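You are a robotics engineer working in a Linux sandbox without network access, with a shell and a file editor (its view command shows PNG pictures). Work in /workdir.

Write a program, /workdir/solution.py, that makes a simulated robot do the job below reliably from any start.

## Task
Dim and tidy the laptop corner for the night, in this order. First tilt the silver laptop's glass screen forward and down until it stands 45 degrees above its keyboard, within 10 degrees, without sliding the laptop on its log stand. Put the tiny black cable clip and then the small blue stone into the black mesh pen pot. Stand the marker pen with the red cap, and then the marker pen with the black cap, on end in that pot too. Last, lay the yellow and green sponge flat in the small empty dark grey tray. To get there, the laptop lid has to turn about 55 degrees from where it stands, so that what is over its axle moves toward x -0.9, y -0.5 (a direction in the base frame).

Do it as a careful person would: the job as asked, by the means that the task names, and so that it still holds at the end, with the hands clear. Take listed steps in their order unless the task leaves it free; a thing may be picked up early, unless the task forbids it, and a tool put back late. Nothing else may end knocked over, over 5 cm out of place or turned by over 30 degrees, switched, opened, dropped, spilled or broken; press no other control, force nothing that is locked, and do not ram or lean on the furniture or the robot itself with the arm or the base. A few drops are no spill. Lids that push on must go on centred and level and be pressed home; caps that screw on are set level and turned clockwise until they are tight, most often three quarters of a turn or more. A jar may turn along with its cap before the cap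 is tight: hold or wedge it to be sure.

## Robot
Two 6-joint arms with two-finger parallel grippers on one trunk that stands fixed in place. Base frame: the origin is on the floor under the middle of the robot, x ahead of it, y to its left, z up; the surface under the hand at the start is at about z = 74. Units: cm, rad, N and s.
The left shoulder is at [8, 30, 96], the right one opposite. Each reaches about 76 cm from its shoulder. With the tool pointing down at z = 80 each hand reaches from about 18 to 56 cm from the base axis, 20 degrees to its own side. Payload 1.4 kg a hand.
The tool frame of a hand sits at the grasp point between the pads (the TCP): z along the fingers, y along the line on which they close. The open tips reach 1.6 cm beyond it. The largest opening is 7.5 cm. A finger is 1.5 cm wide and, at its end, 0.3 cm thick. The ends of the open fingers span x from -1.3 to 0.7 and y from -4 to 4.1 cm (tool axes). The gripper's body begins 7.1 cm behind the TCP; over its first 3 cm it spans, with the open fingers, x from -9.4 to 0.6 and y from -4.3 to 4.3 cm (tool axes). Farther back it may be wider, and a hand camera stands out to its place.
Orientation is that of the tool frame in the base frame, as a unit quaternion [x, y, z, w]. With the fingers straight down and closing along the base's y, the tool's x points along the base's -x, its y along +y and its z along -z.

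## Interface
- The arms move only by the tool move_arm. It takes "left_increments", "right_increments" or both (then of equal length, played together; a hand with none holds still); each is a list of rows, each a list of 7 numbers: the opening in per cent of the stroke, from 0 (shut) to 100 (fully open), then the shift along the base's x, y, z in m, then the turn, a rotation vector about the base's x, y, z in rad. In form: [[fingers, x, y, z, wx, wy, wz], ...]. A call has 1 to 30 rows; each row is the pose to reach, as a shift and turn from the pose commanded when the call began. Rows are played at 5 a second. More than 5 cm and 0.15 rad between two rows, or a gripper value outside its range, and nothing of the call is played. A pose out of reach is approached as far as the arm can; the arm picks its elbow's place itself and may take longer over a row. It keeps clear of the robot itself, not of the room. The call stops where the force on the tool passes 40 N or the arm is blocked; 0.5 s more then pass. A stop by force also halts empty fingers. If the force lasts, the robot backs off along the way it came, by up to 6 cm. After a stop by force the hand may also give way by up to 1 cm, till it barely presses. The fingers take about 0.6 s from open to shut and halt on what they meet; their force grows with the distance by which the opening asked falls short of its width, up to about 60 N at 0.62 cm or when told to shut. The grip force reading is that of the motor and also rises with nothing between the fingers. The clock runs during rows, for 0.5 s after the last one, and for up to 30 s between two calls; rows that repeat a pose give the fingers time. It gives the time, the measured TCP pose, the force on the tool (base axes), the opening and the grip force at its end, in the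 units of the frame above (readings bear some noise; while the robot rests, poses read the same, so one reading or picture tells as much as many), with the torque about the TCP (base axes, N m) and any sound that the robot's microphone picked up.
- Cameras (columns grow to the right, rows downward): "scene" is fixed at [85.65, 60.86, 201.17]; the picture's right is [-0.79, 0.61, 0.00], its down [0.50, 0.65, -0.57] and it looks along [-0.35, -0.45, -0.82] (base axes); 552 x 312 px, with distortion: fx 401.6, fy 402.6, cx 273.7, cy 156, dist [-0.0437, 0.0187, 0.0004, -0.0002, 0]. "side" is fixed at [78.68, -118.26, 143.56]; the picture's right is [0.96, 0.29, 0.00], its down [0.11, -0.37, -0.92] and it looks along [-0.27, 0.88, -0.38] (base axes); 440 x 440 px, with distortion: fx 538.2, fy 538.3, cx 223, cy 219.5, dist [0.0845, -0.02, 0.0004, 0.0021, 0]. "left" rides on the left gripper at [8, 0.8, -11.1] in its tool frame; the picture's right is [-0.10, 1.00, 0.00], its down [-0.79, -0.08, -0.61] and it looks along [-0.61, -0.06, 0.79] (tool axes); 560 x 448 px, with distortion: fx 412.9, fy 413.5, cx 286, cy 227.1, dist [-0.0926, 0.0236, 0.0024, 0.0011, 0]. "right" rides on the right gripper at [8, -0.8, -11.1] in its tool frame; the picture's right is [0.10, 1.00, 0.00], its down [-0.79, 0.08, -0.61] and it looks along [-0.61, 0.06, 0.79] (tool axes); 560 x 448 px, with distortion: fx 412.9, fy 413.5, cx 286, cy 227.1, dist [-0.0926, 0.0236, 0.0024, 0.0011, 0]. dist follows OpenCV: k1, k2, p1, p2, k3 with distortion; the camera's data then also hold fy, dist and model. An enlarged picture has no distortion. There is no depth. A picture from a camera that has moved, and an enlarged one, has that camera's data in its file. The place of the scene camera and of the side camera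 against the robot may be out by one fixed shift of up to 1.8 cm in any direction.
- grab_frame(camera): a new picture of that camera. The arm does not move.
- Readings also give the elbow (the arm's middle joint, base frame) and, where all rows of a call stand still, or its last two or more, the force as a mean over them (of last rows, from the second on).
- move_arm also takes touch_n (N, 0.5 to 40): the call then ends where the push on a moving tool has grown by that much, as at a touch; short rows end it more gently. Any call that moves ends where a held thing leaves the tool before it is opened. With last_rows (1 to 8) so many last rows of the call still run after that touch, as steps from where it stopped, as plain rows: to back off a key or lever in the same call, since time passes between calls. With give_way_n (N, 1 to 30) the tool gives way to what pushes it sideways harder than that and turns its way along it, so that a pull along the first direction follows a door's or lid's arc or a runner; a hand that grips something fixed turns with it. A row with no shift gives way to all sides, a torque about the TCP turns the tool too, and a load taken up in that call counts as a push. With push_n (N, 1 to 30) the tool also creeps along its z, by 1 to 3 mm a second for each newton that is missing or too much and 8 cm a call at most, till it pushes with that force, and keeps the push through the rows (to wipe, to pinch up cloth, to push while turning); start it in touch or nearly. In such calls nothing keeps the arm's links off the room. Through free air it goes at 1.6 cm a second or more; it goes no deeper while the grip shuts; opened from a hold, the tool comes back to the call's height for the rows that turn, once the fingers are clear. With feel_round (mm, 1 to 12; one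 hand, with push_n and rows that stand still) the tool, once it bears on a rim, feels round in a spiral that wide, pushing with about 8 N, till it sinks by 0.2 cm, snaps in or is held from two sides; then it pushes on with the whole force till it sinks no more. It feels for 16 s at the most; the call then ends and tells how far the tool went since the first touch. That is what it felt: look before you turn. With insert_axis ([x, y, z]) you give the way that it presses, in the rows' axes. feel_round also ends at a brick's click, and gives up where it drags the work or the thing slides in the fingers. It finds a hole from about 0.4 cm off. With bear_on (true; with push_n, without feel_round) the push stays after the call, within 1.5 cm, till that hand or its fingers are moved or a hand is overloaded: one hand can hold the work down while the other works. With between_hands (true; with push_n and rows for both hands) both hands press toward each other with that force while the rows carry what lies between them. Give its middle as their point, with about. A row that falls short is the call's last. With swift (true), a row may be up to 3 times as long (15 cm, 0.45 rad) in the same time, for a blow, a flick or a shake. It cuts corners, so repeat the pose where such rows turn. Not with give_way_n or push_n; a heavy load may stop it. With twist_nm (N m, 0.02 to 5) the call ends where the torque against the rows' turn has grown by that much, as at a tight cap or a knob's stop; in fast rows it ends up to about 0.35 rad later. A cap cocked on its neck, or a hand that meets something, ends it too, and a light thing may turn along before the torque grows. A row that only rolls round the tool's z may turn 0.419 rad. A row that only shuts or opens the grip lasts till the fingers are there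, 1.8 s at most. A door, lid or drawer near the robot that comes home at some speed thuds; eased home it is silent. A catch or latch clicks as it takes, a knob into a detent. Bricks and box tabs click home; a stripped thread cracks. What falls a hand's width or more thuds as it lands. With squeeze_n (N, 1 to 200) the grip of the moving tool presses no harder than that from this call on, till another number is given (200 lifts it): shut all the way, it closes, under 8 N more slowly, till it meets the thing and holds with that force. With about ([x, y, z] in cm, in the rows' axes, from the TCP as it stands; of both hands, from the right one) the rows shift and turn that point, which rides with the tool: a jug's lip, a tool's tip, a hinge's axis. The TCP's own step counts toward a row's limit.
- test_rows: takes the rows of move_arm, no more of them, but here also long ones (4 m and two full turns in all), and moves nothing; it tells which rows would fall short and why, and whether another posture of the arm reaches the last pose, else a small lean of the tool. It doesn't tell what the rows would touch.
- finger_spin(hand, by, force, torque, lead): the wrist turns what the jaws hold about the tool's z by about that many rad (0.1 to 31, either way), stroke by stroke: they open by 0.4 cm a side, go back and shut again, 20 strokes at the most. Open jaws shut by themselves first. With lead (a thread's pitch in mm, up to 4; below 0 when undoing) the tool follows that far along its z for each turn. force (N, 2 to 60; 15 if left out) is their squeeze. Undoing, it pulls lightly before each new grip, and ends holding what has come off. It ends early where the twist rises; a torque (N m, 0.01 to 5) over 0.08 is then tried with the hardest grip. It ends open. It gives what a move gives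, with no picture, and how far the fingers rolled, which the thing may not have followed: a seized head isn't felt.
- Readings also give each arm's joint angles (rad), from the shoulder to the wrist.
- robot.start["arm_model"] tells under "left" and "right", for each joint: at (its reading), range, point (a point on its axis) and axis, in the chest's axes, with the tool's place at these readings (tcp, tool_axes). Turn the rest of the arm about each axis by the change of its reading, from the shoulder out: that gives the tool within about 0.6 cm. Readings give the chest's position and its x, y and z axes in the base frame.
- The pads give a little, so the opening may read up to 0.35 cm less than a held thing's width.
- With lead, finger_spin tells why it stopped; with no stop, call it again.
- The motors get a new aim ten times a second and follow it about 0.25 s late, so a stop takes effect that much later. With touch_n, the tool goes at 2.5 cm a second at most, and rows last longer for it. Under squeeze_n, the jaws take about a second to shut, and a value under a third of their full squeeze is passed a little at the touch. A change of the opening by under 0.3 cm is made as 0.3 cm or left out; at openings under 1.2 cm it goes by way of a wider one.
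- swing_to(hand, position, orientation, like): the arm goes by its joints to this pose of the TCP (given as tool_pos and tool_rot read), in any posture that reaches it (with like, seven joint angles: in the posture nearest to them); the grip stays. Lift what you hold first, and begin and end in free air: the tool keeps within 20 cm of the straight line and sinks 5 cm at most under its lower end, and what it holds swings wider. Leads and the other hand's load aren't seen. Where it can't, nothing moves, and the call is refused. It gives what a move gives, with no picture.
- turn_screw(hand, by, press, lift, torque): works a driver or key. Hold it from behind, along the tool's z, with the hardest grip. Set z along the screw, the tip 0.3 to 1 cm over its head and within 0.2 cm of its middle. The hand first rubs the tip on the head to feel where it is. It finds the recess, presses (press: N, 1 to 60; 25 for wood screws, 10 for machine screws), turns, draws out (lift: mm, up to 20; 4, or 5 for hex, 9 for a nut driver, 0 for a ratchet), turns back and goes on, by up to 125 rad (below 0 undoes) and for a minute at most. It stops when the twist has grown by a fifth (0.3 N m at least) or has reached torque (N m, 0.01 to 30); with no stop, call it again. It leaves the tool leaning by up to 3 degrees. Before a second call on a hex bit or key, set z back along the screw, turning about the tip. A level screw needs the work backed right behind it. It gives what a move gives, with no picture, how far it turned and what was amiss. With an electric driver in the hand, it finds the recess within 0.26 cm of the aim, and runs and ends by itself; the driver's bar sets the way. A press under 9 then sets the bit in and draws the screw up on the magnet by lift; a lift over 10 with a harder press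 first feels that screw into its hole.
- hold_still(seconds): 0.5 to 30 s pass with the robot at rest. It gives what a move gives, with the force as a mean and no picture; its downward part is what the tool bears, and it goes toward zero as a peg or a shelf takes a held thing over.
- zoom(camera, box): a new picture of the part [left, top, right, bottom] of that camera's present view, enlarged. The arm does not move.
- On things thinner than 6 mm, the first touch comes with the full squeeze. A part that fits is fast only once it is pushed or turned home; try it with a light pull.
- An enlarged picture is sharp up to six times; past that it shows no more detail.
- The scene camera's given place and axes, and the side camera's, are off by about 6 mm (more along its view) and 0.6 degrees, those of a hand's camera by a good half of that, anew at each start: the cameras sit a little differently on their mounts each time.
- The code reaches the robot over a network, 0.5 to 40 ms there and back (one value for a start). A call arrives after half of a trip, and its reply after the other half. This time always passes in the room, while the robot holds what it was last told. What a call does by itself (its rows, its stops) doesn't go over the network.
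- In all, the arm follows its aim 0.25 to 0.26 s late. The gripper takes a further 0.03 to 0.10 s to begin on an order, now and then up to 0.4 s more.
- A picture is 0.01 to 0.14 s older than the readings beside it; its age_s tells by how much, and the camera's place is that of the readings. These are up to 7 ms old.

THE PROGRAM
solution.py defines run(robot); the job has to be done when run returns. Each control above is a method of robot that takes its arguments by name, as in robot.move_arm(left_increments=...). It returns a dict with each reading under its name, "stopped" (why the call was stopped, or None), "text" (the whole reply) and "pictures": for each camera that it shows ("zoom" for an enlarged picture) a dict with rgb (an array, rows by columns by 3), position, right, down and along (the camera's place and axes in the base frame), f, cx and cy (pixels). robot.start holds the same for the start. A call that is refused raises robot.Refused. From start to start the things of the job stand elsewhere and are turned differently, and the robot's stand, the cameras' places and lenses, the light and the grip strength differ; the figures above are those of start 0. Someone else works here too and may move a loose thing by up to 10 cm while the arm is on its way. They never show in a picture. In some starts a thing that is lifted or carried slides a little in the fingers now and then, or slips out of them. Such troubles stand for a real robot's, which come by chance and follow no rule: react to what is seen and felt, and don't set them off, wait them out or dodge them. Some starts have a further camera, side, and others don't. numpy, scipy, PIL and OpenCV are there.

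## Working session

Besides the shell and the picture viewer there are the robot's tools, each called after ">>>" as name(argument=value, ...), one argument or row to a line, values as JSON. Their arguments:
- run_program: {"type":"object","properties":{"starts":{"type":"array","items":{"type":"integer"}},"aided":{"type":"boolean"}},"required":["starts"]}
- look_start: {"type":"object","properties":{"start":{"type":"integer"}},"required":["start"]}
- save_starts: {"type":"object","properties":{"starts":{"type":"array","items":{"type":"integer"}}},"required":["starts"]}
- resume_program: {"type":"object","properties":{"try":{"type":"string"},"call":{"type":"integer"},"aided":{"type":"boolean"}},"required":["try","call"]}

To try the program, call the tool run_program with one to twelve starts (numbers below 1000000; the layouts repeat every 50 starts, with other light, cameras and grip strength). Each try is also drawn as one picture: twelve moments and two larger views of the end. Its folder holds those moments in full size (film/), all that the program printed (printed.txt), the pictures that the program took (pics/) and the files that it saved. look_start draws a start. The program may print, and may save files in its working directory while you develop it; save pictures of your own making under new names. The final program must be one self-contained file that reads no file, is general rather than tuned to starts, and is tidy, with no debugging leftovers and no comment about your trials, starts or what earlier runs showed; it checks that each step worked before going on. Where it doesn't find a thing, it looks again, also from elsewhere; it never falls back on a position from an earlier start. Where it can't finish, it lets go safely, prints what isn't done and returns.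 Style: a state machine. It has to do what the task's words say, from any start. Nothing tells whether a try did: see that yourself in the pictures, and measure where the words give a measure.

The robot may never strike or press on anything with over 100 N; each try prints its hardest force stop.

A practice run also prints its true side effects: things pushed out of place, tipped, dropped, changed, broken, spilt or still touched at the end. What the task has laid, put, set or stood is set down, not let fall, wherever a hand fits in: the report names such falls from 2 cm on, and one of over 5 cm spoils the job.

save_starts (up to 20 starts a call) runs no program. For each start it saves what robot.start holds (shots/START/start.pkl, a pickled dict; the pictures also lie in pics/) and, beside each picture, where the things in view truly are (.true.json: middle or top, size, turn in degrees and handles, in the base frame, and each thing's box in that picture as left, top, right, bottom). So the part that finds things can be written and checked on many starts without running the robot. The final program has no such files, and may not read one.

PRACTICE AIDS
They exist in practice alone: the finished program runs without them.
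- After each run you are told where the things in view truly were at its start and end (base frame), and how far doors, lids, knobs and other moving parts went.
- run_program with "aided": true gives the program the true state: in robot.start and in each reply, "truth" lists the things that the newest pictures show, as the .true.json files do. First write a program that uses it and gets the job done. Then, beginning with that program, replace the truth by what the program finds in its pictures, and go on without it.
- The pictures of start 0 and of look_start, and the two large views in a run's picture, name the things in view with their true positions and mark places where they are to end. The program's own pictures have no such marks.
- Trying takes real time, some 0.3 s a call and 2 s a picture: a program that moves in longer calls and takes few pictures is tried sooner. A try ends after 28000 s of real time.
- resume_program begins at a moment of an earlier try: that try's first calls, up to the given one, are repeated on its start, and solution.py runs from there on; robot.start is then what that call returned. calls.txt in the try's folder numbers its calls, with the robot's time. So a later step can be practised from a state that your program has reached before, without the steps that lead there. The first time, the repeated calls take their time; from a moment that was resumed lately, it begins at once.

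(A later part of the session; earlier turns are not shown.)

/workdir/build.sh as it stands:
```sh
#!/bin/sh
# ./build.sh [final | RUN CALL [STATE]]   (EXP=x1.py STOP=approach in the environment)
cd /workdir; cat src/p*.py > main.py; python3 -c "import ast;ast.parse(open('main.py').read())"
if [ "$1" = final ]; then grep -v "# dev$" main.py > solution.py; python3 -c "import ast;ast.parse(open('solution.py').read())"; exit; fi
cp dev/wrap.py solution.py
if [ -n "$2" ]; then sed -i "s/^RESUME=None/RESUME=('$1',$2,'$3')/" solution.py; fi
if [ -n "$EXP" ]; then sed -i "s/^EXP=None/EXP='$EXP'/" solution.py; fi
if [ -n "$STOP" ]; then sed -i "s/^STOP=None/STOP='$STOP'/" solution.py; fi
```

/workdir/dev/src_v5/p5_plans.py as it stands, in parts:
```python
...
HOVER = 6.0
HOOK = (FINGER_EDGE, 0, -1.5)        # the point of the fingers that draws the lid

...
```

```bash
cd /workdir; cp dev/src_v5/p5_plans.py src/p5_plans.py; sed -i 's/HOOK = (FINGER_EDGE, 0, -1.5) /HOOK = (FINGER_EDGE, 0, -2.3) /' src/p5_plans.py; diff src/p5_plans.py dev/src_v5/p5_plans.py; ./build.sh; head -20 solution.py
```

```text
7c7
< HOOK = (FINGER_EDGE, 0, -2.3)        # the point of the fingers that draws the lid
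---
> HOOK = (FINGER_EDGE, 0, -1.5)        # the point of the fingers that draws the lid
import sys,time,traceback,pickle,os,json,zlib; sys.path[:0]=['/workdir','/workdir/dev']
import numpy as np, main
from main import *
from rec import Rec
import snap
np.set_printoptions(precision=2,suppress=True,linewidth=170)
RESUME=None
STOP=None
EXP=None
def run(robot):
    import resource; print({k:v for k,v in os.environ.items() if 'THREAD' in k},cv2.getNumThreads()); cv2.setNumThreads(1); R=Rec(robot); t0=time.process_time(); first=None
    if RESUME:
        first,data=pickle.load(open(f'/workdir/runs/{RESUME[0]}/snaps.pkl','rb'))[RESUME[1]][0]
        job=Job.__new__(Job); R.log[0]['origin']=RESUME
        job.__dict__.update(Job(Rec(type('R',(),dict(Refused=robot.Refused,start=pickle.load(open(f'/workdir/runs/{RESUME[0]}/start.pkl','rb')))))).__dict__)
        job.__dict__.update(snap.loads(zlib.decompress(data),R)); job.survey=lambda:State[(RESUME[2] or first).upper()]
        for v in job.scene.views: v.maps={}
        if 'right_width' in robot.start: job.right.read(robot.start); job.left.read(robot.start)
        R.log[0]['r']={**{k:v for k,v in pickle.load(open(f'/workdir/runs/{RESUME[0]}/start.pkl','rb')).items() if k=='pictures'},**R.log[0]['r']}
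        pickle.dump(pickle.load(open(f'/workdir/runs/{RESUME[0]}/start.pkl','rb')),open('start.pkl','wb'))
```

>>> run_program(
  starts=[183,112,150,104,135,170],
  aided=true,
)

```text
start 183: the program ran to its end; ended at 547 s after 195 calls; force stops 0; side effects: none; picture: runs/049_start183/film.png
truly, at the start (base frame, cm): laptop lid middle [64.0, 27.9, 95.8], turned to 100.1 degrees (shut 0.0, open 125.0); cable clip middle [37.6, -28.4, 75.1], turned -162.0 degrees; pen pot middle [59.2, -9.6, 78.9], turned 173.0 degrees; blue stone middle [38.3, -3.6, 75.2], turned -98.0 degrees; marker pen middle [40.1, -19.5, 74.9], turned 2.0 degrees; pen pot top [59.2, -9.6, 74.4], turned 173.0 degrees; marker pen middle [48.2, -10.7, 74.9], turned 50.0 degrees; sponge middle [38.0, -12.0, 75.6]; parts tray top [59.1, -29.7, 74.3], turned 161.0 degrees; laptop control key middle [44.7, 32.0, 84.2], slid to -0.0 (shut 0.0, open 0.2); laptop function key middle [45.8, 30.1, 84.2], slid to -0.0 (shut 0.0, open 0.2); laptop alt key middle [46.9, 28.2, 84.2], slid to -0.0 (shut 0.0, open 0.2); laptop shift key middle [47.1, 32.1, 84.2], slid to -0.0 (shut 0.0, open 0.2); laptop z key middle [48.8, 29.3, 84.2], slid to -0.0 (shut 0.0, open 0.2); laptop caps key middle [48.5, 34.2, 84.2], slid to -0.0 (shut 0.0, open 0.2); laptop a key middle [49.6, 32.3, 84.2], slid to -0.0 (shut 0.0, open 0.2)
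truly, at the end (base frame, cm): laptop lid middle [55.3, 22.9, 92.6], turned to 44.5 degrees (shut 0.0, open 125.0); cable clip middle [60.6, -11.5, 75.5], turned -153.0 degrees; pen pot middle [59.0, -9.4, 78.9], turned 173.0 degrees; blue stone middle [60.2, -9.2, 75.6], turned -165.0 degrees; marker pen middle [57.2, -8.0, 81.2], turned 147.0 degrees; pen pot top [59.0, -9.4, 74.4], turned 173.0 degrees; marker pen middle [57.3, -11.0, 81.1], turned 62.0 degrees; sponge middle [58.3, -29.9, 76.0]; parts tray top [59.1, -29.7, 74.3], turned 161.0 degrees; laptop shift key middle [47.1, 32.1, 84.2], slid to -0.0 (shut 0.0, open 0.2); computer mouse middle [46.5, -53.1, 76.1], turned -92.0 degrees; computer mouse scroll wheel middle [49.2, -52.9, 76.7], turned to -0.0 degrees (shut 0.0, open 360.0); charging pad middle [56.2, -45.0, 74.5], turned -90.0 degrees; parts tray middle [59.1, -29.7, 74.8], turned 161.0 degrees; laptop space key middle [50.7, 21.6, 84.2], slid to -0.0 (shut 0.0, open 0.2); laptop middle [52.9, 19.5, 83.5], turned -60.0 degrees
truly, parts that move: laptop lid turns from 0 (shut) to 125 (open) degrees: 100.1 at the start, 44.5 to 100.1 on the way, 44.5 at the end; laptop control key slides from 0 (shut) to 2 (open) mm: -0 at the start, -0 to -0 on the way, -0 at the end; laptop function key slides from 0 (shut) to 2 (open) mm: -0 at the start, -0 to -0 on the way, -0 at the end; laptop alt key slides from 0 (shut) to 2 (open) mm: -0 at the start, -0 to -0 on the way, -0 at the end; laptop shift key slides from 0 (shut) to 2 (open) mm: -0 at the start, -0 to -0 on the way, -0 at the end; laptop z key slides from 0 (shut) to 2 (open) mm: -0 at the start, -0 to -0 on the way, -0 at the end; laptop caps key slides from 0 (shut) to 2 (open) mm: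 -0 at the start, -0 to -0 on the way, -0 at the end; laptop a key slides from 0 (shut) to 2 (open) mm: -0 at the start, -0 to -0 on the way, -0 at the end
{'OPENBLAS_NUM_THREADS': '1', 'OMP_NUM_THREADS': '1'} 2
cpu 159 calls 196 MB 435

start 112: the program ran to its end; ended at 532 s after 192 calls; force stops 0; side effects: none; picture: runs/049_start112/film.png
truly, at the start (base frame, cm): laptop lid middle [64.0, 27.9, 95.8], turned to 100.1 degrees (shut 0.0, open 125.0); cable clip middle [42.0, -32.0, 75.1], turned -32.0 degrees; pen pot middle [62.0, -7.0, 78.9], turned -90.0 degrees; blue stone middle [45.4, -15.0, 75.2], turned 16.0 degrees; marker pen middle [48.0, -32.4, 74.9], turned 101.0 degrees; pen pot top [62.0, -7.0, 74.4], turned -90.0 degrees; marker pen middle [59.0, -15.7, 74.9], turned -176.0 degrees; sponge middle [36.7, -23.3, 75.6]; parts tray top [59.8, -26.4, 74.3], turned 88.0 degrees; laptop control key middle [44.7, 32.0, 84.2], slid to -0.0 (shut 0.0, open 0.2); laptop function key middle [45.8, 30.1, 84.2], slid to -0.0 (shut 0.0, open 0.2); laptop alt key middle [46.9, 28.2, 84.2], slid to -0.0 (shut 0.0, open 0.2); laptop shift key middle [47.1, 32.1, 84.2], slid to -0.0 (shut 0.0, open 0.2); laptop z key middle [48.8, 29.3, 84.2], slid to -0.0 (shut 0.0, open 0.2); laptop caps key middle [48.5, 34.2, 84.2], slid to -0.0 (shut 0.0, open 0.2); laptop a key middle [49.6, 32.3, 84.2], slid to -0.0 (shut 0.0, open 0.2)
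truly, at the end (base frame, cm): laptop lid middle [55.5, 23.0, 92.8], turned to 45.6 degrees (shut 0.0, open 125.0); cable clip middle [60.9, -7.4, 75.5], turned -49.0 degrees; pen pot middle [63.1, -6.8, 78.9], turned -91.0 degrees; blue stone middle [62.3, -4.8, 75.6], turned 25.0 degrees; marker pen middle [64.2, -6.8, 81.1], turned 14.0 degrees; pen pot top [63.1, -6.8, 74.4], turned -91.0 degrees; marker pen middle [63.7, -8.8, 81.1], turned 38.0 degrees; sponge middle [59.8, -26.5, 76.0]; parts tray top [59.8, -26.4, 74.3], turned 88.0 degrees; computer mouse middle [46.5, -53.1, 76.1], turned -92.0 degrees; computer mouse scroll wheel middle [49.2, -52.9, 76.7], turned to -0.0 degrees (shut 0.0, open 360.0); charging pad middle [56.2, -45.0, 74.5], turned -90.0 degrees; laptop space key middle [50.7, 21.6, 84.2], slid to -0.0 (shut 0.0, open 0.2); parts tray middle [59.8, -26.4, 74.8], turned 88.0 degrees; laptop middle [52.9, 19.5, 83.5], turned -60.0 degrees; laptop b key middle [53.2, 21.7, 84.2], slid to -0.0 (shut 0.0, open 0.2)
truly, parts that move: laptop lid turns from 0 (shut) to 125 (open) degrees: 100.1 at the start, 45.6 to 100.1 on the way, 45.6 at the end; laptop control key slides from 0 (shut) to 2 (open) mm: -0 at the start, -0 to -0 on the way, -0 at the end; laptop function key slides from 0 (shut) to 2 (open) mm: -0 at the start, -0 to -0 on the way, -0 at the end; laptop alt key slides from 0 (shut) to 2 (open) mm: -0 at the start, -0 to -0 on the way, -0 at the end; laptop shift key slides from 0 (shut) to 2 (open) mm: -0 at the start, -0 to -0 on the way, -0 at the end; laptop z key slides from 0 (shut) to 2 (open) mm: -0 at the start, -0 to -0 on the way, -0 at the end; laptop caps key slides from 0 (shut) to 2 (open) mm: -0 at the start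, -0 to -0 on the way, -0 at the end; laptop a key slides from 0 (shut) to 2 (open) mm: -0 at the start, -0 to -0 on the way, -0 at the end
{'OPENBLAS_NUM_THREADS': '1', 'OMP_NUM_THREADS': '1'} 2
cpu 150 calls 193 MB 434

start 150: the program ran to its end; ended at 559 s after 184 calls; force stops 0; side effects: none; picture: runs/049_start150/film.png
truly, at the start (base frame, cm): laptop lid middle [59.0, 22.9, 95.8], turned to 100.1 degrees (shut 0.0, open 125.0); cable clip middle [33.7, -32.7, 75.1], turned 128.0 degrees; pen pot middle [57.4, -14.1, 78.9], turned 97.0 degrees; blue stone middle [41.6, -8.6, 75.2], turned 84.0 degrees; marker pen middle [46.5, -32.9, 74.9], turned -79.0 degrees; pen pot top [57.4, -14.1, 74.4], turned 97.0 degrees; marker pen middle [48.6, -14.6, 74.9], turned 90.0 degrees; sponge middle [33.1, -13.3, 75.6]; parts tray top [55.6, -32.6, 74.3], turned -84.0 degrees; laptop control key middle [39.7, 27.0, 84.2], slid to -0.0 (shut 0.0, open 0.2); laptop shift key middle [42.1, 27.1, 84.2], slid to -0.0 (shut 0.0, open 0.2); laptop caps key middle [43.5, 29.2, 84.2], slid to -0.0 (shut 0.0, open 0.2); laptop function key middle [40.8, 25.1, 84.2], slid to -0.0 (shut 0.0, open 0.2); laptop a key middle [44.6, 27.3, 84.2], slid to -0.0 (shut 0.0, open 0.2); laptop tab key middle [45.3, 30.2, 84.2], slid to -0.0 (shut 0.0, open 0.2); laptop q key middle [46.4, 28.3, 84.2], slid to -0.0 (shut 0.0, open 0.2)
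truly, at the end (base frame, cm): laptop lid middle [50.5, 18.1, 92.9], turned to 46.3 degrees (shut 0.0, open 125.0); cable clip middle [57.6, -16.9, 75.5], turned 17.0 degrees; pen pot middle [56.7, -14.3, 78.9], turned 97.0 degrees; blue stone middle [55.2, -15.5, 75.6], turned 20.0 degrees; marker pen middle [58.1, -13.5, 81.1], turned -143.0 degrees; pen pot top [56.7, -14.3, 74.4], turned 97.0 degrees; marker pen middle [55.9, -12.1, 81.1], turned -64.0 degrees; sponge middle [55.3, -32.6, 76.0]; parts tray top [55.6, -32.6, 74.3], turned -84.0 degrees; computer mouse middle [41.5, -58.1, 76.1], turned -92.0 degrees; computer mouse scroll wheel middle [44.2, -57.9, 76.7], turned to -0.0 degrees (shut 0.0, open 360.0); charging pad middle [51.2, -50.0, 74.5], turned -90.0 degrees; parts tray middle [55.6, -32.6, 74.8], turned -84.0 degrees; laptop space key middle [45.7, 16.6, 84.2], slid to -0.0 (shut 0.0, open 0.2); laptop middle [47.9, 14.5, 83.5], turned -60.0 degrees; midi keyboard tenor d key middle [67.6, -35.8, 79.4], turned to -0.0 degrees (shut 0.0, open 3.0)
truly, parts that move: laptop lid turns from 0 (shut) to 125 (open) degrees: 100.1 at the start, 46.3 to 100.1 on the way, 46.3 at the end; laptop control key slides from 0 (shut) to 2 (open) mm: -0 at the start, -0 to -0 on the way, -0 at the end; laptop shift key slides from 0 (shut) to 2 (open) mm: -0 at the start, -0 to -0 on the way, -0 at the end; laptop caps key slides from 0 (shut) to 2 (open) mm: -0 at the start, -0 to -0 on the way, -0 at the end; laptop function key slides from 0 (shut) to 2 (open) mm: -0 at the start, -0 to -0 on the way, -0 at the end; laptop a key slides from 0 (shut) to 2 (open) mm: -0 at the start, -0 to -0 on the way, -0 at the end; laptop tab key slides from 0 (shut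) to 2 (open) mm: -0 at the start, -0 to -0 on the way, -0 at the end; laptop q key slides from 0 (shut) to 2 (open) mm: -0 at the start, -0 to -0 on the way, -0 at the end
{'OPENBLAS_NUM_THREADS': '1', 'OMP_NUM_THREADS': '1'} 2
Setback in APPROACH: the marker with the red cap is not where it was
cpu 175 calls 185 MB 438

start 104: the program ran to its end; ended at 576 s after 198 calls; force stops 0; side effects: none; picture: runs/049_start104/film.png
truly, at the start (base frame, cm): laptop lid middle [59.0, 27.9, 95.8], turned to 100.1 degrees (shut 0.0, open 125.0); cable clip middle [34.2, -19.5, 75.1], turned -96.0 degrees; pen pot middle [55.4, -9.0, 78.9], turned 78.0 degrees; blue stone middle [42.9, -8.3, 75.2], turned 22.0 degrees; marker pen middle [35.6, -30.4, 74.9], turned 143.0 degrees; pen pot top [55.4, -9.0, 74.4], turned 78.0 degrees; marker pen middle [47.6, -15.3, 74.9], turned 88.0 degrees; sponge middle [31.6, -10.1, 75.6]; parts tray top [56.0, -22.0, 74.3], turned -90.0 degrees; laptop function key middle [40.8, 30.1, 84.2], slid to -0.0 (shut 0.0, open 0.2); laptop control key middle [39.7, 32.0, 84.2], slid to -0.0 (shut 0.0, open 0.2); laptop alt key middle [41.9, 28.2, 84.2], slid to -0.0 (shut 0.0, open 0.2); laptop shift key middle [42.1, 32.1, 84.2], slid to -0.0 (shut 0.0, open 0.2); laptop z key middle [43.8, 29.3, 84.2], slid to -0.0 (shut 0.0, open 0.2); laptop a key middle [44.6, 32.3, 84.2], slid to -0.0 (shut 0.0, open 0.2); laptop x key middle [44.9, 27.4, 84.2], slid to -0.0 (shut 0.0, open 0.2)
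truly, at the end (base frame, cm): laptop lid middle [50.5, 23.0, 92.8], turned to 46.0 degrees (shut 0.0, open 125.0); cable clip middle [53.8, -7.6, 75.2], turned -37.0 degrees; pen pot middle [54.7, -9.6, 78.9], turned 78.0 degrees; blue stone middle [55.4, -11.3, 75.6], turned 118.0 degrees; marker pen middle [55.7, -8.5, 81.1], turned 15.0 degrees; pen pot top [54.7, -9.6, 74.4], turned 78.0 degrees; marker pen middle [53.0, -9.5, 81.1], turned 17.0 degrees; sponge middle [55.3, -22.2, 76.0]; parts tray top [56.0, -22.0, 74.3], turned -90.0 degrees; laptop shift key middle [42.1, 32.1, 84.2], slid to -0.0 (shut 0.0, open 0.2); computer mouse middle [41.5, -53.1, 76.1], turned -92.0 degrees; computer mouse scroll wheel middle [44.2, -52.9, 76.7], turned to -0.0 degrees (shut 0.0, open 360.0); charging pad middle [51.2, -45.0, 74.5], turned -90.0 degrees; laptop space key middle [45.7, 21.6, 84.2], slid to -0.0 (shut 0.0, open 0.2); laptop middle [47.9, 19.5, 83.5], turned -60.0 degrees; parts tray middle [56.0, -22.0, 74.8], turned -90.0 degrees
truly, parts that move: laptop lid turns from 0 (shut) to 125 (open) degrees: 100.1 at the start, 46 to 100.1 on the way, 46 at the end; laptop function key slides from 0 (shut) to 2 (open) mm: -0 at the start, -0 to -0 on the way, -0 at the end; laptop control key slides from 0 (shut) to 2 (open) mm: -0 at the start, -0 to -0 on the way, -0 at the end; laptop alt key slides from 0 (shut) to 2 (open) mm: -0 at the start, -0 to -0 on the way, -0 at the end; laptop shift key slides from 0 (shut) to 2 (open) mm: -0 at the start, -0 to -0 on the way, -0 at the end; laptop z key slides from 0 (shut) to 2 (open) mm: -0 at the start, -0 to -0 on the way, -0 at the end; laptop a key slides from 0 (shut) to 2 (open) mm: -0 at the start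, -0 to -0 on the way, -0 at the end; laptop x key slides from 0 (shut) to 2 (open) mm: -0 at the start, -0 to -0 on the way, -0 at the end
{'OPENBLAS_NUM_THREADS': '1', 'OMP_NUM_THREADS': '1'} 2
cpu 153 calls 199 MB 435

start 135: the program ran to its end; ended at 537 s after 175 calls; force stops 0; side effects: none; picture: runs/049_start135/film.png
truly, at the start (base frame, cm): laptop lid middle [59.0, 22.9, 95.8], turned to 100.1 degrees (shut 0.0, open 125.0); cable clip middle [41.2, -14.3, 75.1], turned 73.0 degrees; pen pot middle [55.1, -14.6, 78.9], turned 78.0 degrees; blue stone middle [35.2, -8.5, 75.2], turned 3.0 degrees; marker pen middle [34.3, -41.6, 74.9], turned -89.0 degrees; pen pot top [55.1, -14.6, 74.4], turned 78.0 degrees; marker pen middle [47.2, -14.2, 74.9], turned 86.0 degrees; sponge middle [38.8, -23.6, 75.6]; parts tray top [54.0, -31.1, 74.3], turned 44.0 degrees; laptop control key middle [39.7, 27.0, 84.2], slid to -0.0 (shut 0.0, open 0.2); laptop shift key middle [42.1, 27.1, 84.2], slid to -0.0 (shut 0.0, open 0.2); laptop caps key middle [43.5, 29.2, 84.2], slid to -0.0 (shut 0.0, open 0.2); laptop function key middle [40.8, 25.1, 84.2], slid to -0.0 (shut 0.0, open 0.2); laptop a key middle [44.6, 27.3, 84.2], slid to -0.0 (shut 0.0, open 0.2); laptop tab key middle [45.3, 30.2, 84.2], slid to -0.0 (shut 0.0, open 0.2); laptop q key middle [46.4, 28.3, 84.2], slid to -0.0 (shut 0.0, open 0.2)
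truly, at the end (base frame, cm): laptop lid middle [50.3, 17.9, 92.6], turned to 44.1 degrees (shut 0.0, open 125.0); cable clip middle [53.3, -12.9, 75.1], turned 85.0 degrees; pen pot middle [54.9, -14.3, 78.9], turned 77.0 degrees; blue stone middle [57.1, -15.0, 75.6], turned 70.0 degrees; marker pen middle [56.6, -12.9, 81.1], turned -170.0 degrees; pen pot top [54.9, -14.3, 74.4], turned 77.0 degrees; marker pen middle [53.4, -15.4, 81.1], turned 13.0 degrees; sponge middle [53.7, -31.1, 76.0]; parts tray top [54.0, -31.1, 74.3], turned 44.0 degrees; laptop control key middle [39.7, 27.0, 84.2], slid to -0.0 (shut 0.0, open 0.2); laptop shift key middle [42.1, 27.1, 84.2], slid to -0.0 (shut 0.0, open 0.2); computer mouse middle [41.5, -58.1, 76.1], turned -92.0 degrees; computer mouse scroll wheel middle [44.2, -57.9, 76.7], turned to -0.0 degrees (shut 0.0, open 360.0); parts tray middle [54.0, -31.1, 74.8], turned 44.0 degrees; charging pad middle [51.2, -50.0, 74.5], turned -90.0 degrees; laptop space key middle [45.7, 16.6, 84.2], slid to -0.0 (shut 0.0, open 0.2)
truly, parts that move: laptop lid turns from 0 (shut) to 125 (open) degrees: 100.1 at the start, 44.1 to 100.1 on the way, 44.1 at the end; laptop control key slides from 0 (shut) to 2 (open) mm: -0 at the start, -0 to -0 on the way, -0 at the end; laptop shift key slides from 0 (shut) to 2 (open) mm: -0 at the start, -0 to -0 on the way, -0 at the end; laptop caps key slides from 0 (shut) to 2 (open) mm: -0 at the start, -0 to -0 on the way, -0 at the end; laptop function key slides from 0 (shut) to 2 (open) mm: -0 at the start, -0 to -0 on the way, -0 at the end; laptop a key slides from 0 (shut) to 2 (open) mm: -0 at the start, -0 to -0 on the way, -0 at the end; laptop tab key slides from 0 (shut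) to 2 (open) mm: -0 at the start, -0 to -0 on the way, -0 at the end; laptop q key slides from 0 (shut) to 2 (open) mm: -0 at the start, -0 to -0 on the way, -0 at the end
{'OPENBLAS_NUM_THREADS': '1', 'OMP_NUM_THREADS': '1'} 2
cpu 171 calls 176 MB 427

start 170: the program ran to its end; ended at 560 s after 195 calls; force stops 0; side effects: none; picture: runs/049_start170/film.png
truly, at the start (base frame, cm): laptop lid middle [59.0, 27.9, 95.8], turned to 100.1 degrees (shut 0.0, open 125.0); cable clip middle [31.3, -28.4, 75.1], turned 7.0 degrees; pen pot middle [57.0, -7.0, 78.9], turned -90.0 degrees; blue stone middle [30.3, -4.1, 75.2], turned 117.0 degrees; marker pen middle [41.1, -35.3, 74.9], turned 91.0 degrees; pen pot top [57.0, -7.0, 74.4], turned -90.0 degrees; marker pen middle [44.9, -8.8, 74.9], turned -170.0 degrees; sponge middle [40.6, -20.0, 75.6]; parts tray top [54.6, -24.3, 74.3], turned 7.0 degrees; laptop function key middle [40.8, 30.1, 84.2], slid to -0.0 (shut 0.0, open 0.2); laptop control key middle [39.7, 32.0, 84.2], slid to -0.0 (shut 0.0, open 0.2); laptop alt key middle [41.9, 28.2, 84.2], slid to -0.0 (shut 0.0, open 0.2); laptop shift key middle [42.1, 32.1, 84.2], slid to -0.0 (shut 0.0, open 0.2); laptop z key middle [43.8, 29.3, 84.2], slid to -0.0 (shut 0.0, open 0.2); laptop a key middle [44.6, 32.3, 84.2], slid to -0.0 (shut 0.0, open 0.2); laptop caps key middle [43.5, 34.2, 84.2], slid to -0.0 (shut 0.0, open 0.2)
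truly, at the end (base frame, cm): laptop lid middle [50.6, 23.1, 92.9], turned to 46.6 degrees (shut 0.0, open 125.0); cable clip middle [54.8, -5.7, 75.5], turned 140.0 degrees; pen pot middle [56.7, -7.2, 78.9], turned -89.0 degrees; blue stone middle [57.4, -8.8, 75.8], turned 15.0 degrees; marker pen middle [58.7, -6.6, 81.1], turned 3.0 degrees; pen pot top [56.7, -7.2, 74.4], turned -89.0 degrees; marker pen middle [54.6, -7.6, 81.1], turned 20.0 degrees; sponge middle [54.5, -24.3, 76.0]; parts tray top [54.6, -24.3, 74.3], turned 7.0 degrees; computer mouse middle [41.5, -53.1, 76.1], turned -92.0 degrees; computer mouse scroll wheel middle [44.2, -52.9, 76.7], turned to -0.0 degrees (shut 0.0, open 360.0); charging pad middle [51.2, -45.0, 74.5], turned -90.0 degrees; laptop space key middle [45.7, 21.6, 84.2], slid to -0.0 (shut 0.0, open 0.2); parts tray middle [54.6, -24.3, 74.8], turned 7.0 degrees; laptop middle [47.9, 19.5, 83.5], turned -60.0 degrees; log laptop stand middle [47.1, 19.9, 78.4], turned -60.0 degrees
truly, parts that move: laptop lid turns from 0 (shut) to 125 (open) degrees: 100.1 at the start, 46.6 to 100.1 on the way, 46.6 at the end; laptop function key slides from 0 (shut) to 2 (open) mm: -0 at the start, -0 to -0 on the way, -0 at the end; laptop control key slides from 0 (shut) to 2 (open) mm: -0 at the start, -0 to -0 on the way, -0 at the end; laptop alt key slides from 0 (shut) to 2 (open) mm: -0 at the start, -0 to -0 on the way, -0 at the end; laptop shift key slides from 0 (shut) to 2 (open) mm: -0 at the start, -0 to -0 on the way, -0 at the end; laptop z key slides from 0 (shut) to 2 (open) mm: -0 at the start, -0 to -0 on the way, -0 at the end; laptop a key slides from 0 (shut) to 2 (open) mm: -0 at the start, -0 to -0 on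 the way, -0 at the end; laptop caps key slides from 0 (shut) to 2 (open) mm: -0 at the start, -0 to -0 on the way, -0 at the end
{'OPENBLAS_NUM_THREADS': '1', 'OMP_NUM_THREADS': '1'} 2
cpu 162 calls 196 MB 433
```

View /workdir/runs/049_start170/film.png

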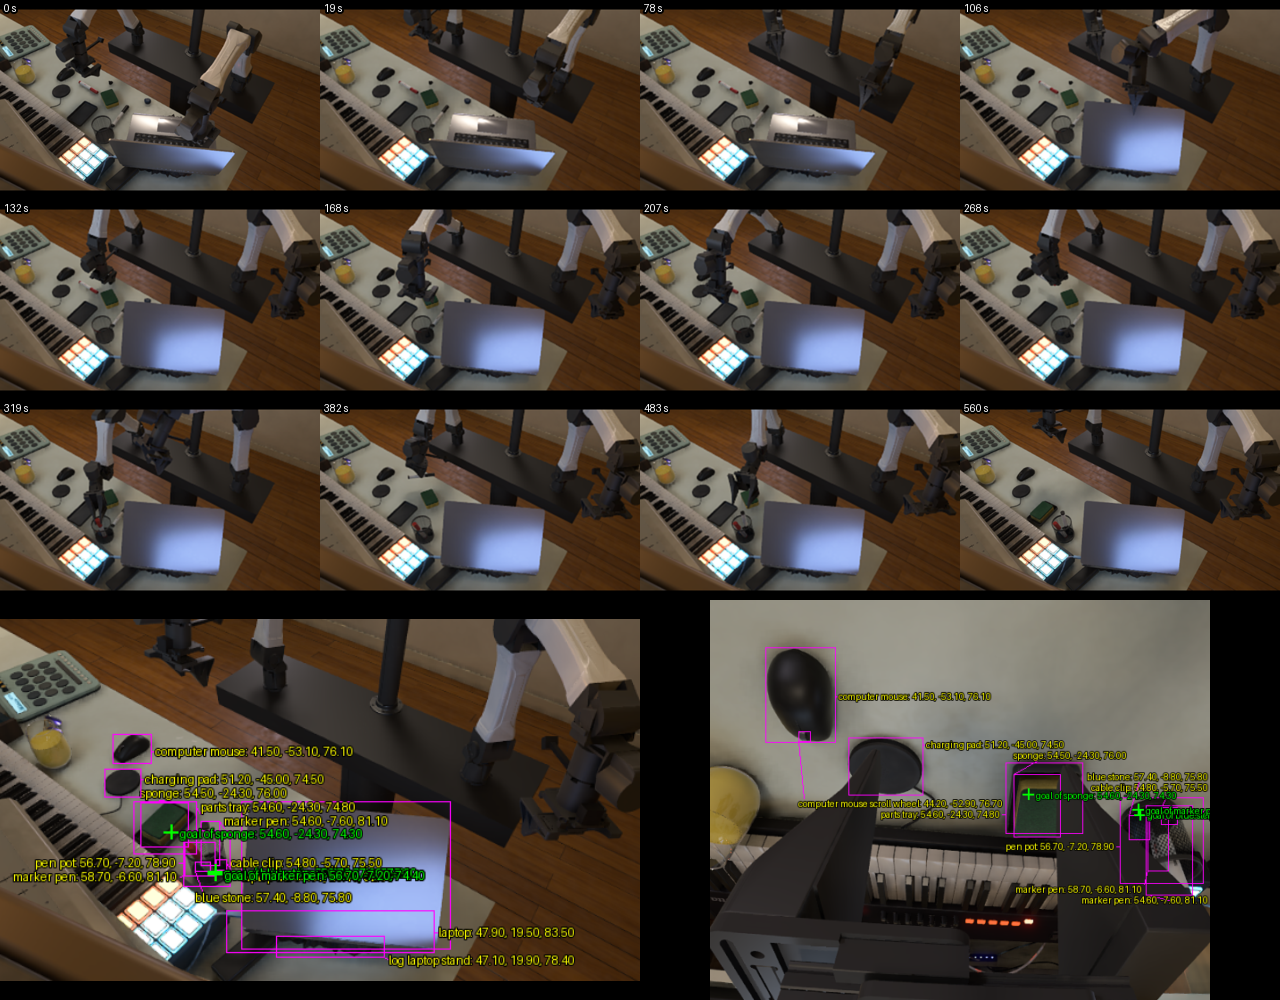

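```bash
cd /workdir; cp -r src dev/src_v6; cat src/p1_geometry.py src/p2_arm.py
```

```text
"""Dim and tidy the laptop corner for the night.

The left hand tilts the laptop's lid. The right hand then puts the clip and the stone into the
pen pot, stands the two markers in it, while the left hand's camera watches from the side, and
lays the sponge in the tray.

Things are found by fitting their outlines in the pictures of the hand cameras. All pictures are
adjusted together with the errors of the arms' joints, so the arms calibrate themselves as they
look. A state machine (class Job) runs the steps and checks each before it goes on.

Lengths are in cm, angles in rad; a pose is a 4 x 4 matrix in the base frame.
"""
from contextlib import suppress
from dataclasses import dataclass, replace
from enum import Enum, auto
from functools import lru_cache
from itertools import chain, islice, product

import cv2
import numpy as np
from scipy import fft
from scipy.optimize import least_squares
from scipy.spatial.transform import Rotation

DEG = np.pi / 180
UP = np.array([0.0, 0.0, 1.0])
DESK = 74.0


# --------------------------------------------------------------------------------- geometry

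def turn(x=0.0, y=0.0, z=0.0):
    """The pose that turns by this rotation vector."""
    pose = np.eye(4)
    pose[:3, :3] = cv2.Rodrigues(np.array([x, y, z], float))[0]
    return pose


def shift(x=0.0, y=0.0, z=0.0):
    """The pose that shifts by this vector."""
    pose = np.eye(4)
    pose[:3, 3] = x, y, z
    return pose


def apply(pose, points):
    return np.asarray(points, float) @ pose[:3, :3].T + pose[:3, 3]


def invert(pose):
    back = np.eye(4)
    back[:3, :3] = pose[:3, :3].T
    back[:3, 3] = -pose[:3, 3] @ pose[:3, :3]
    return back


def placed(pose, point, at=(0, 0, 0)):
    """The pose with the same orientation whose local point `at` lies on `point`."""
    return shift(*(point - apply(pose, at))) @ pose


def difference(start, end):
    """The shift and the rotation vector, in base axes, that lead from one pose to another."""
    rotation = Rotation.from_matrix(end[:3, :3] @ start[:3, :3].T)
    return np.r_[end[:3, 3] - start[:3, 3], rotation.as_rotvec()]


def moved(pose, step):
    """The pose after such a shift and rotation vector."""
    return placed(turn(*step[3:]) @ pose, pose[:3, 3] + step[:3])


def wrapped(angle, period=2 * np.pi):
    return (angle + period / 2) % period - period / 2


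def toward(heading):
    return np.array([np.cos(heading), np.sin(heading), 0.0])


def derivative(pose_of, values):
    """How a pose shifts and turns with each of the values that it depends on (6 x n)."""
    pose, step = pose_of(values), 1e-3
    columns = [difference(pose, pose_of(values + step * unit)) for unit in np.eye(len(values))]
    return np.array(columns).T / step


def pointing(heading, tilt=0.0, roll=0.0):
    """Fingers down, then tilted toward a heading, then rolled about their own direction."""
    return turn(z=heading) @ turn(y=np.pi - tilt) @ turn(z=roll)


def slab(length, width, radius, bottom, top, x=0.0, steps=4):
    """The corner points of a box with rounded upright edges."""
    ring = [(x + sx * (length / 2 - radius) + radius * np.cos(angle),
             sy * (width / 2 - radius) + radius * np.sin(angle))
            for quarter, (sx, sy) in enumerate(((1, 1), (-1, 1), (-1, -1), (1, -1)))
            for angle in (quarter + np.linspace(0, 1, steps)) * np.pi / 2]
    return np.array([(*point, z) for z in (bottom, top) for point in ring])


def disc(radius, bottom, top):
    return slab(2 * radius, 2 * radius, radius, bottom, top, steps=8)


def ring(radius, count, height=0.0):
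    """Evenly spread points on a level circle."""
    angles = np.linspace(0, 2 * np.pi, count, endpoint=False)
    return np.c_[radius * np.cos(angles), radius * np.sin(angles), np.full(count, height)]


def rod(start, end, radius, height):
    """Points round both ends of a cylinder that lies along x."""
    angles = np.linspace(0, 2 * np.pi, 16, endpoint=False)
    return np.array([(x, radius * np.cos(a), height + radius * np.sin(a))
                     for x in (start, end) for a in angles])


# ------------------------------------------------------------------------------------- arms

UPPER_ARM, FOREARM, WRIST, ELBOW_BEND = 26.4, 25.22, 7.39, 0.2402
WRIST_TO_TCP = np.array([4.36, 0.0, 16.65])
JOINT_LOW = np.array([-2.5, -1.45, 0.36, -1.49, -1.49, -2.03])
JOINT_HIGH = np.array([2.5, 2.0, 2.95, 1.49, 1.49, 2.03])
STRETCHED = 0.62                     # with the elbow straighter than this, the hand strays by centimetres
STROKE = 7.5
TOUCH = 18.0                         # N; the joints' friction alone reads nearly as much
TIP = 1.6
# Sections through a finger in tool axes: z, x of its hollow edge, thickness. Its straight edge
# lies at FINGER_EDGE.
FINGER = ((TIP, -0.75, 0.3), (0.5, -1.7, 0.6), (-1.5, -3.4, 1.0), (-3.5, -5.5, 1.6),
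          (-4.6, -7.2, 2.0), (-5.4, -9.7, 2.4), (-7.1, -9.7, 2.5))
FINGER_EDGE = 0.7

# How far an arm may be expected to differ from its readings.
JOINT_OFFSET = np.array([0.6, 0.6, 0.6, 2.5, 2.5, 2.5]) * DEG
JOINT_SAG = np.array([0.0, 0.005, 0.008, 0.03, 0.03, 0.0]) * DEG      # per cm of the hand's lever
JOINT_PLAY = 0.15 * DEG
BASE_SHIFT, MOUNT_TURN, MOUNT_SHIFT = 0.5, 0.4 * DEG, 0.4
ARM_ERRORS = 21
JOINT_LAG = np.array([0.2, 0.6, 0.38, 0.32, 0.28, 0.25]) * DEG         # how far friction holds a joint back


@lru_cache(maxsize=None)
def hand_spheres(width, sign):
    """Spheres (x, y, z, radius) in tool axes that fill the fingers, the gripper's body and its camera."""
    heights, edges, thicknesses = np.array(FINGER[::-1]).T
    spheres = []
    for z in (1.35, 0.6, -0.3, -1.3, -2.5, -3.8, -5.0, -6.3):
        edge, radius = np.interp(z, heights, edges), np.interp(z, heights, thicknesses) / 2
        across = np.linspace(edge + radius, FINGER_EDGE - radius, int((FINGER_EDGE - edge) / 1.8) + 2)
        spheres += [(x, side * (width / 2 + radius), z, radius) for x in across for side in (-1, 1)]
    spheres += [(x, y, -8.6, 1.7) for x in (-8, -5.6, -3.2, -0.8) for y in (-3, 0, 3)]
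    spheres += [(-WRIST_TO_TCP[0], 0, z, 3.6) for z in (-12, -15)]
    spheres += [(x, -0.8 * sign, -12.6, 1.2) for x in (0, 2.5, 5)] + [(8.3, -0.8 * sign, -12.9, 2.1)]
    return np.array(spheres)


class Setback(Exception):
    """A step did not go as planned; the state machine decides what to do about it."""


class Cornered(Setback):
    """No clear way leads to a pose."""


class Obstructed(Setback):
    """A move was stopped by a force."""


class Arm:
    """One arm: its kinematics, corrected by the errors found so far, and its moves."""

    def __init__(self, robot, side):
        self.robot, self.side = robot, side
        self.sign = 1 if side == "right" else -1
        self.base = np.array([6.0, -30.0 * self.sign, 96.0])
        self.errors = np.zeros(ARM_ERRORS)
        self.opening = STROKE
        self.lag = np.zeros(6)
        self.read(robot.start)
        self.home = self.joints
        self.home_place = self.nominal(self.home)[:3, 3]
        picture = robot.start["pictures"][side]
        camera = shift(*picture["position"])
        axes = np.array([picture["right"], picture["down"], picture["along"]]).T
        camera[:3, :3] = Rotation.from_matrix(axes).as_matrix()
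        self.mount = invert(self.nominal(self.home)) @ camera
        self.lens = np.array([[picture["f"], 0, picture["cx"]],
                              [0, picture.get("fy", picture["f"]), picture["cy"]], [0, 0, 1]])
        self.picture_size = picture["rgb"].shape[:2]
        self.mount_leeway = MOUNT_SHIFT
        self.base_shift = np.zeros(3)
        self.desk_colour = np.array([140.0, 138.0, 128.0])

    def read(self, reply):
        angles = reply[self.side + "_joint angles"]
        self.joints = np.array([self.sign * angles[0], angles[1], angles[3], angles[4],
                                self.sign * (angles[5] - np.pi / 2), self.sign * angles[6]])
        self.width = reply[self.side + "_width"]
        self.time = reply["time"]

    def links(self, joints):
        """The frames of the six joints by the drawing, from the shoulder out."""
        pan = shift(*self.base) @ turn(z=joints[0])
        shoulder = pan @ shift(x=2.0) @ turn(y=joints[1])
        elbow = shoulder @ shift(z=UPPER_ARM) @ turn(y=joints[2] - ELBOW_BEND)
        pitch = elbow @ shift(z=FOREARM) @ turn(y=joints[3] + ELBOW_BEND)
        yaw = pitch @ shift(z=WRIST) @ turn(x=joints[4])
        return pan, shoulder, elbow, pitch, yaw, yaw @ turn(z=joints[5])

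    def nominal(self, joints):
        """The tool's pose by the drawing, as the robot reads it."""
        return self.links(joints)[-1] @ shift(*WRIST_TO_TCP)

    def slack(self, joints, errors):
        """By how much the joints truly differ from their readings."""
        links = self.links(joints)
        hand = apply(links[-1], (0, 0, 8))
        levers = np.zeros(6)
        for index, axis in ((1, 1), (2, 1), (3, 1), (4, 0)):
            (ax, ay), (dx, dy) = links[index][:2, axis], hand[:2] - links[index][:2, 3]
            levers[index] = ay * dx - ax * dy
        return JOINT_OFFSET * errors[:6] + JOINT_SAG * levers * errors[6:12]

    def drift(self, errors):
        """The shift of the whole arm; its readings are about right in the home pose."""
        home = self.nominal(self.home + self.slack(self.home, errors))[:3, 3]
        return self.home_place - home + BASE_SHIFT * errors[12:15]

    def calibrate(self, errors):
        self.errors, self.base_shift = errors, self.drift(errors)

    def tool(self, joints=None, play=0.0, errors=None):
        """The tool's true pose at these readings (the present ones if none are given)."""
        joints = self.joints if joints is None else joints
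        drift = self.base_shift if errors is None else self.drift(errors)
        slack = self.slack(joints, self.errors if errors is None else errors)
        return shift(*drift) @ self.nominal(joints + slack + JOINT_PLAY * play)

    def camera_mount(self, errors=None):
        """The camera's true pose in tool axes."""
        errors = self.errors if errors is None else errors
        return shift(*self.mount_leeway * errors[18:21]) @ turn(*MOUNT_TURN * errors[15:18]) @ self.mount

    def solve(self, pose, give=0.0):
        """The readings at which the tool truly has this pose, or None if it is out of reach. A joint
        may stop short of it by the angle `give`."""
        wrist = apply(pose, -WRIST_TO_TCP) - self.base - self.base_shift
        pan = np.arctan2(wrist[1], wrist[0])
        axes = turn(z=-pan) @ pose
        pitch = np.arctan2(axes[0, 2], axes[2, 2]) % (2 * np.pi)
        out = np.hypot(wrist[0], wrist[1]) - 2.0 - WRIST * np.sin(pitch)
        high = wrist[2] - WRIST * np.cos(pitch)
        cosine = (out ** 2 + high ** 2 - UPPER_ARM ** 2 - FOREARM ** 2) / (2 * UPPER_ARM * FOREARM)
        if abs(cosine) > 1:
            return None
        bend = np.arccos(cosine)
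        lift = np.arctan2(out, high) - np.arctan2(FOREARM * np.sin(bend), UPPER_ARM + FOREARM * cosine)
        joints = np.array([pan, lift, bend + ELBOW_BEND, pitch - lift - bend - ELBOW_BEND,
                           -np.arcsin(np.clip(axes[1, 2], -1, 1)), np.arctan2(axes[1, 0], axes[1, 1])])
        if np.any(joints < JOINT_LOW - 0.15) or np.any(joints > JOINT_HIGH + 0.15):
            return None
        joints = joints - self.slack(joints, self.errors)
        reached = np.clip(joints, JOINT_LOW, JOINT_HIGH)
        return reached if np.abs(reached - joints).max() <= give else None

    def skin(self, joints, width):
        """Spheres (x, y, z, radius) that fill the hand, from the fingertips back, and the forearm."""
        links = self.links(joints + self.slack(joints, self.errors))
        hand = hand_spheres(round(width, 1), self.sign)
        tool = links[-1] @ shift(*WRIST_TO_TCP)
        elbow, wrist = links[2][:3, 3], links[3][:3, 3]
        forearm = [links[4][:3, 3], *np.linspace(wrist, elbow, 6)]
        return np.r_[np.c_[apply(tool, hand[:, :3]) + self.base_shift, hand[:, 3]],
                     np.c_[forearm + self.base_shift, np.full(len(forearm), 4.0)]]

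    def straight(self, start, end):
        """The joint path of a straight move between two poses, or None if it is out of reach."""
        step = difference(start, end)
        count = int(max(np.linalg.norm(step[:3]) / 2.5, np.linalg.norm(step[3:]) / 0.1)) + 1
        path = [self.solve(moved(start, step * k / count), give=0.06) for k in range(1, count + 1)]
        return None if any(joints is None for joints in path) else path

    def subdivide(self, start, path, pace):
        """The joint path in steps that move the tool by no more than `pace` each."""
        steps = []
        for end in path:
            probes = [self.nominal(start + t * (end - start)) for t in np.linspace(0, 1, 5)]
            moves = np.array([difference(a, b) for a, b in zip(probes, probes[1:])]) * 4
            count = int(max(np.linalg.norm(moves[:, :3], axis=1).max() / pace,
                            np.linalg.norm(moves[:, 3:], axis=1).max() / 0.1, np.abs(end - start).max() / 0.12)) + 1
            steps += [start + (end - start) * k / count for k in range(1, count + 1)]
            start = end
        return steps

    def play(self, poses, **options):
        """One call of move_arm through these poses of the drawing."""
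        here = self.nominal(self.joints)
        rows = [[100 * self.opening / STROKE, *difference(here, pose) * [.01, .01, .01, 1, 1, 1]]
                for pose in poses]
        reply = self.robot.move_arm(**{self.side + "_increments": np.array(rows).tolist()}, **options)
        self.read(reply)
        if reply["stopped"]:
            raise (Obstructed if "force" in reply["stopped"] else Setback)(reply["stopped"])

    def follow(self, path, pace=3.0, **options):
        """Moves along a joint path, each joint led by as much as it lags. It eases into the end and waits
        there till the arm has come to rest."""
        while path:
            steps = self.subdivide(self.joints, path, pace)
            steps, path = [self.joints] + steps[:26], steps[26:]
            lags = [self.lag]
            for step in np.diff(steps, axis=0):
                lags.append(np.clip(lags[-1] + 6 * step, -JOINT_LAG, JOINT_LAG))
            aims = np.array(steps) + [lags[1], *lags[1:]] - self.lag
            self.lag = lags[-1]
            eased = (*aims[:-1], 0.3 * aims[-2] + 0.7 * aims[-1], *[aims[-1]] * 3)
            self.play([self.nominal(aim) for aim in eased], **options)
            if min(joints[2] for joints in steps) < STRETCHED + 0.05:
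                self.read(self.robot.hold_still(seconds=1.5))

    def slide(self, pose, within=None, pace=2.5, **options):
        """Moves the tool straight to a pose and, if asked, corrects it till it is within so many cm."""
        for _ in range(4 if within else 1):
            path = self.straight(self.tool(), pose)
            if path is None:
                raise Setback("a pose is out of reach")
            self.follow(path, pace, **options)
            if within and np.linalg.norm(self.tool()[:3, 3] - pose[:3, 3]) < within:
                return

    def lower(self, pose, within=0.3, pace=1.2):
        """Slides gently to a pose and tells by how much it fell short. Where something is in the way,
        it takes back the strain that the soft joints have built up."""
        strain, short = np.zeros(6), 1.7
        for _ in range(4):
            try:
                self.slide(pose, pace=pace, touch_n=TOUCH)
                strain += difference(self.tool(), pose)
            except Obstructed:
                strain[:] = 0
            before, short = short, np.linalg.norm(self.tool()[:3, 3] - pose[:3, 3])
            if short < within or short > max(0.6, before - 0.2):
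                break
        if short > max(within, 0.6):
            self.slide(moved(self.tool(), -0.7 * strain))
        return short

    def descend(self, poses, within=0.2):
        """Lowers through these poses, each of which corrects the error at the one before, and tells by how
        much it fell short of the last."""
        if all(self.lower(pose, within=0.9, pace=1.6) < 0.9 for pose in poses[:-1]):
            return self.lower(poses[-1], within)
        return max(1.0, np.linalg.norm(self.tool()[:3, 3] - poses[-1][:3, 3]))

    def grip(self, opening, **options):
        self.opening = float(np.clip(opening, 0, STROKE))
        self.play([self.nominal(self.joints)] * 4, **options)
```

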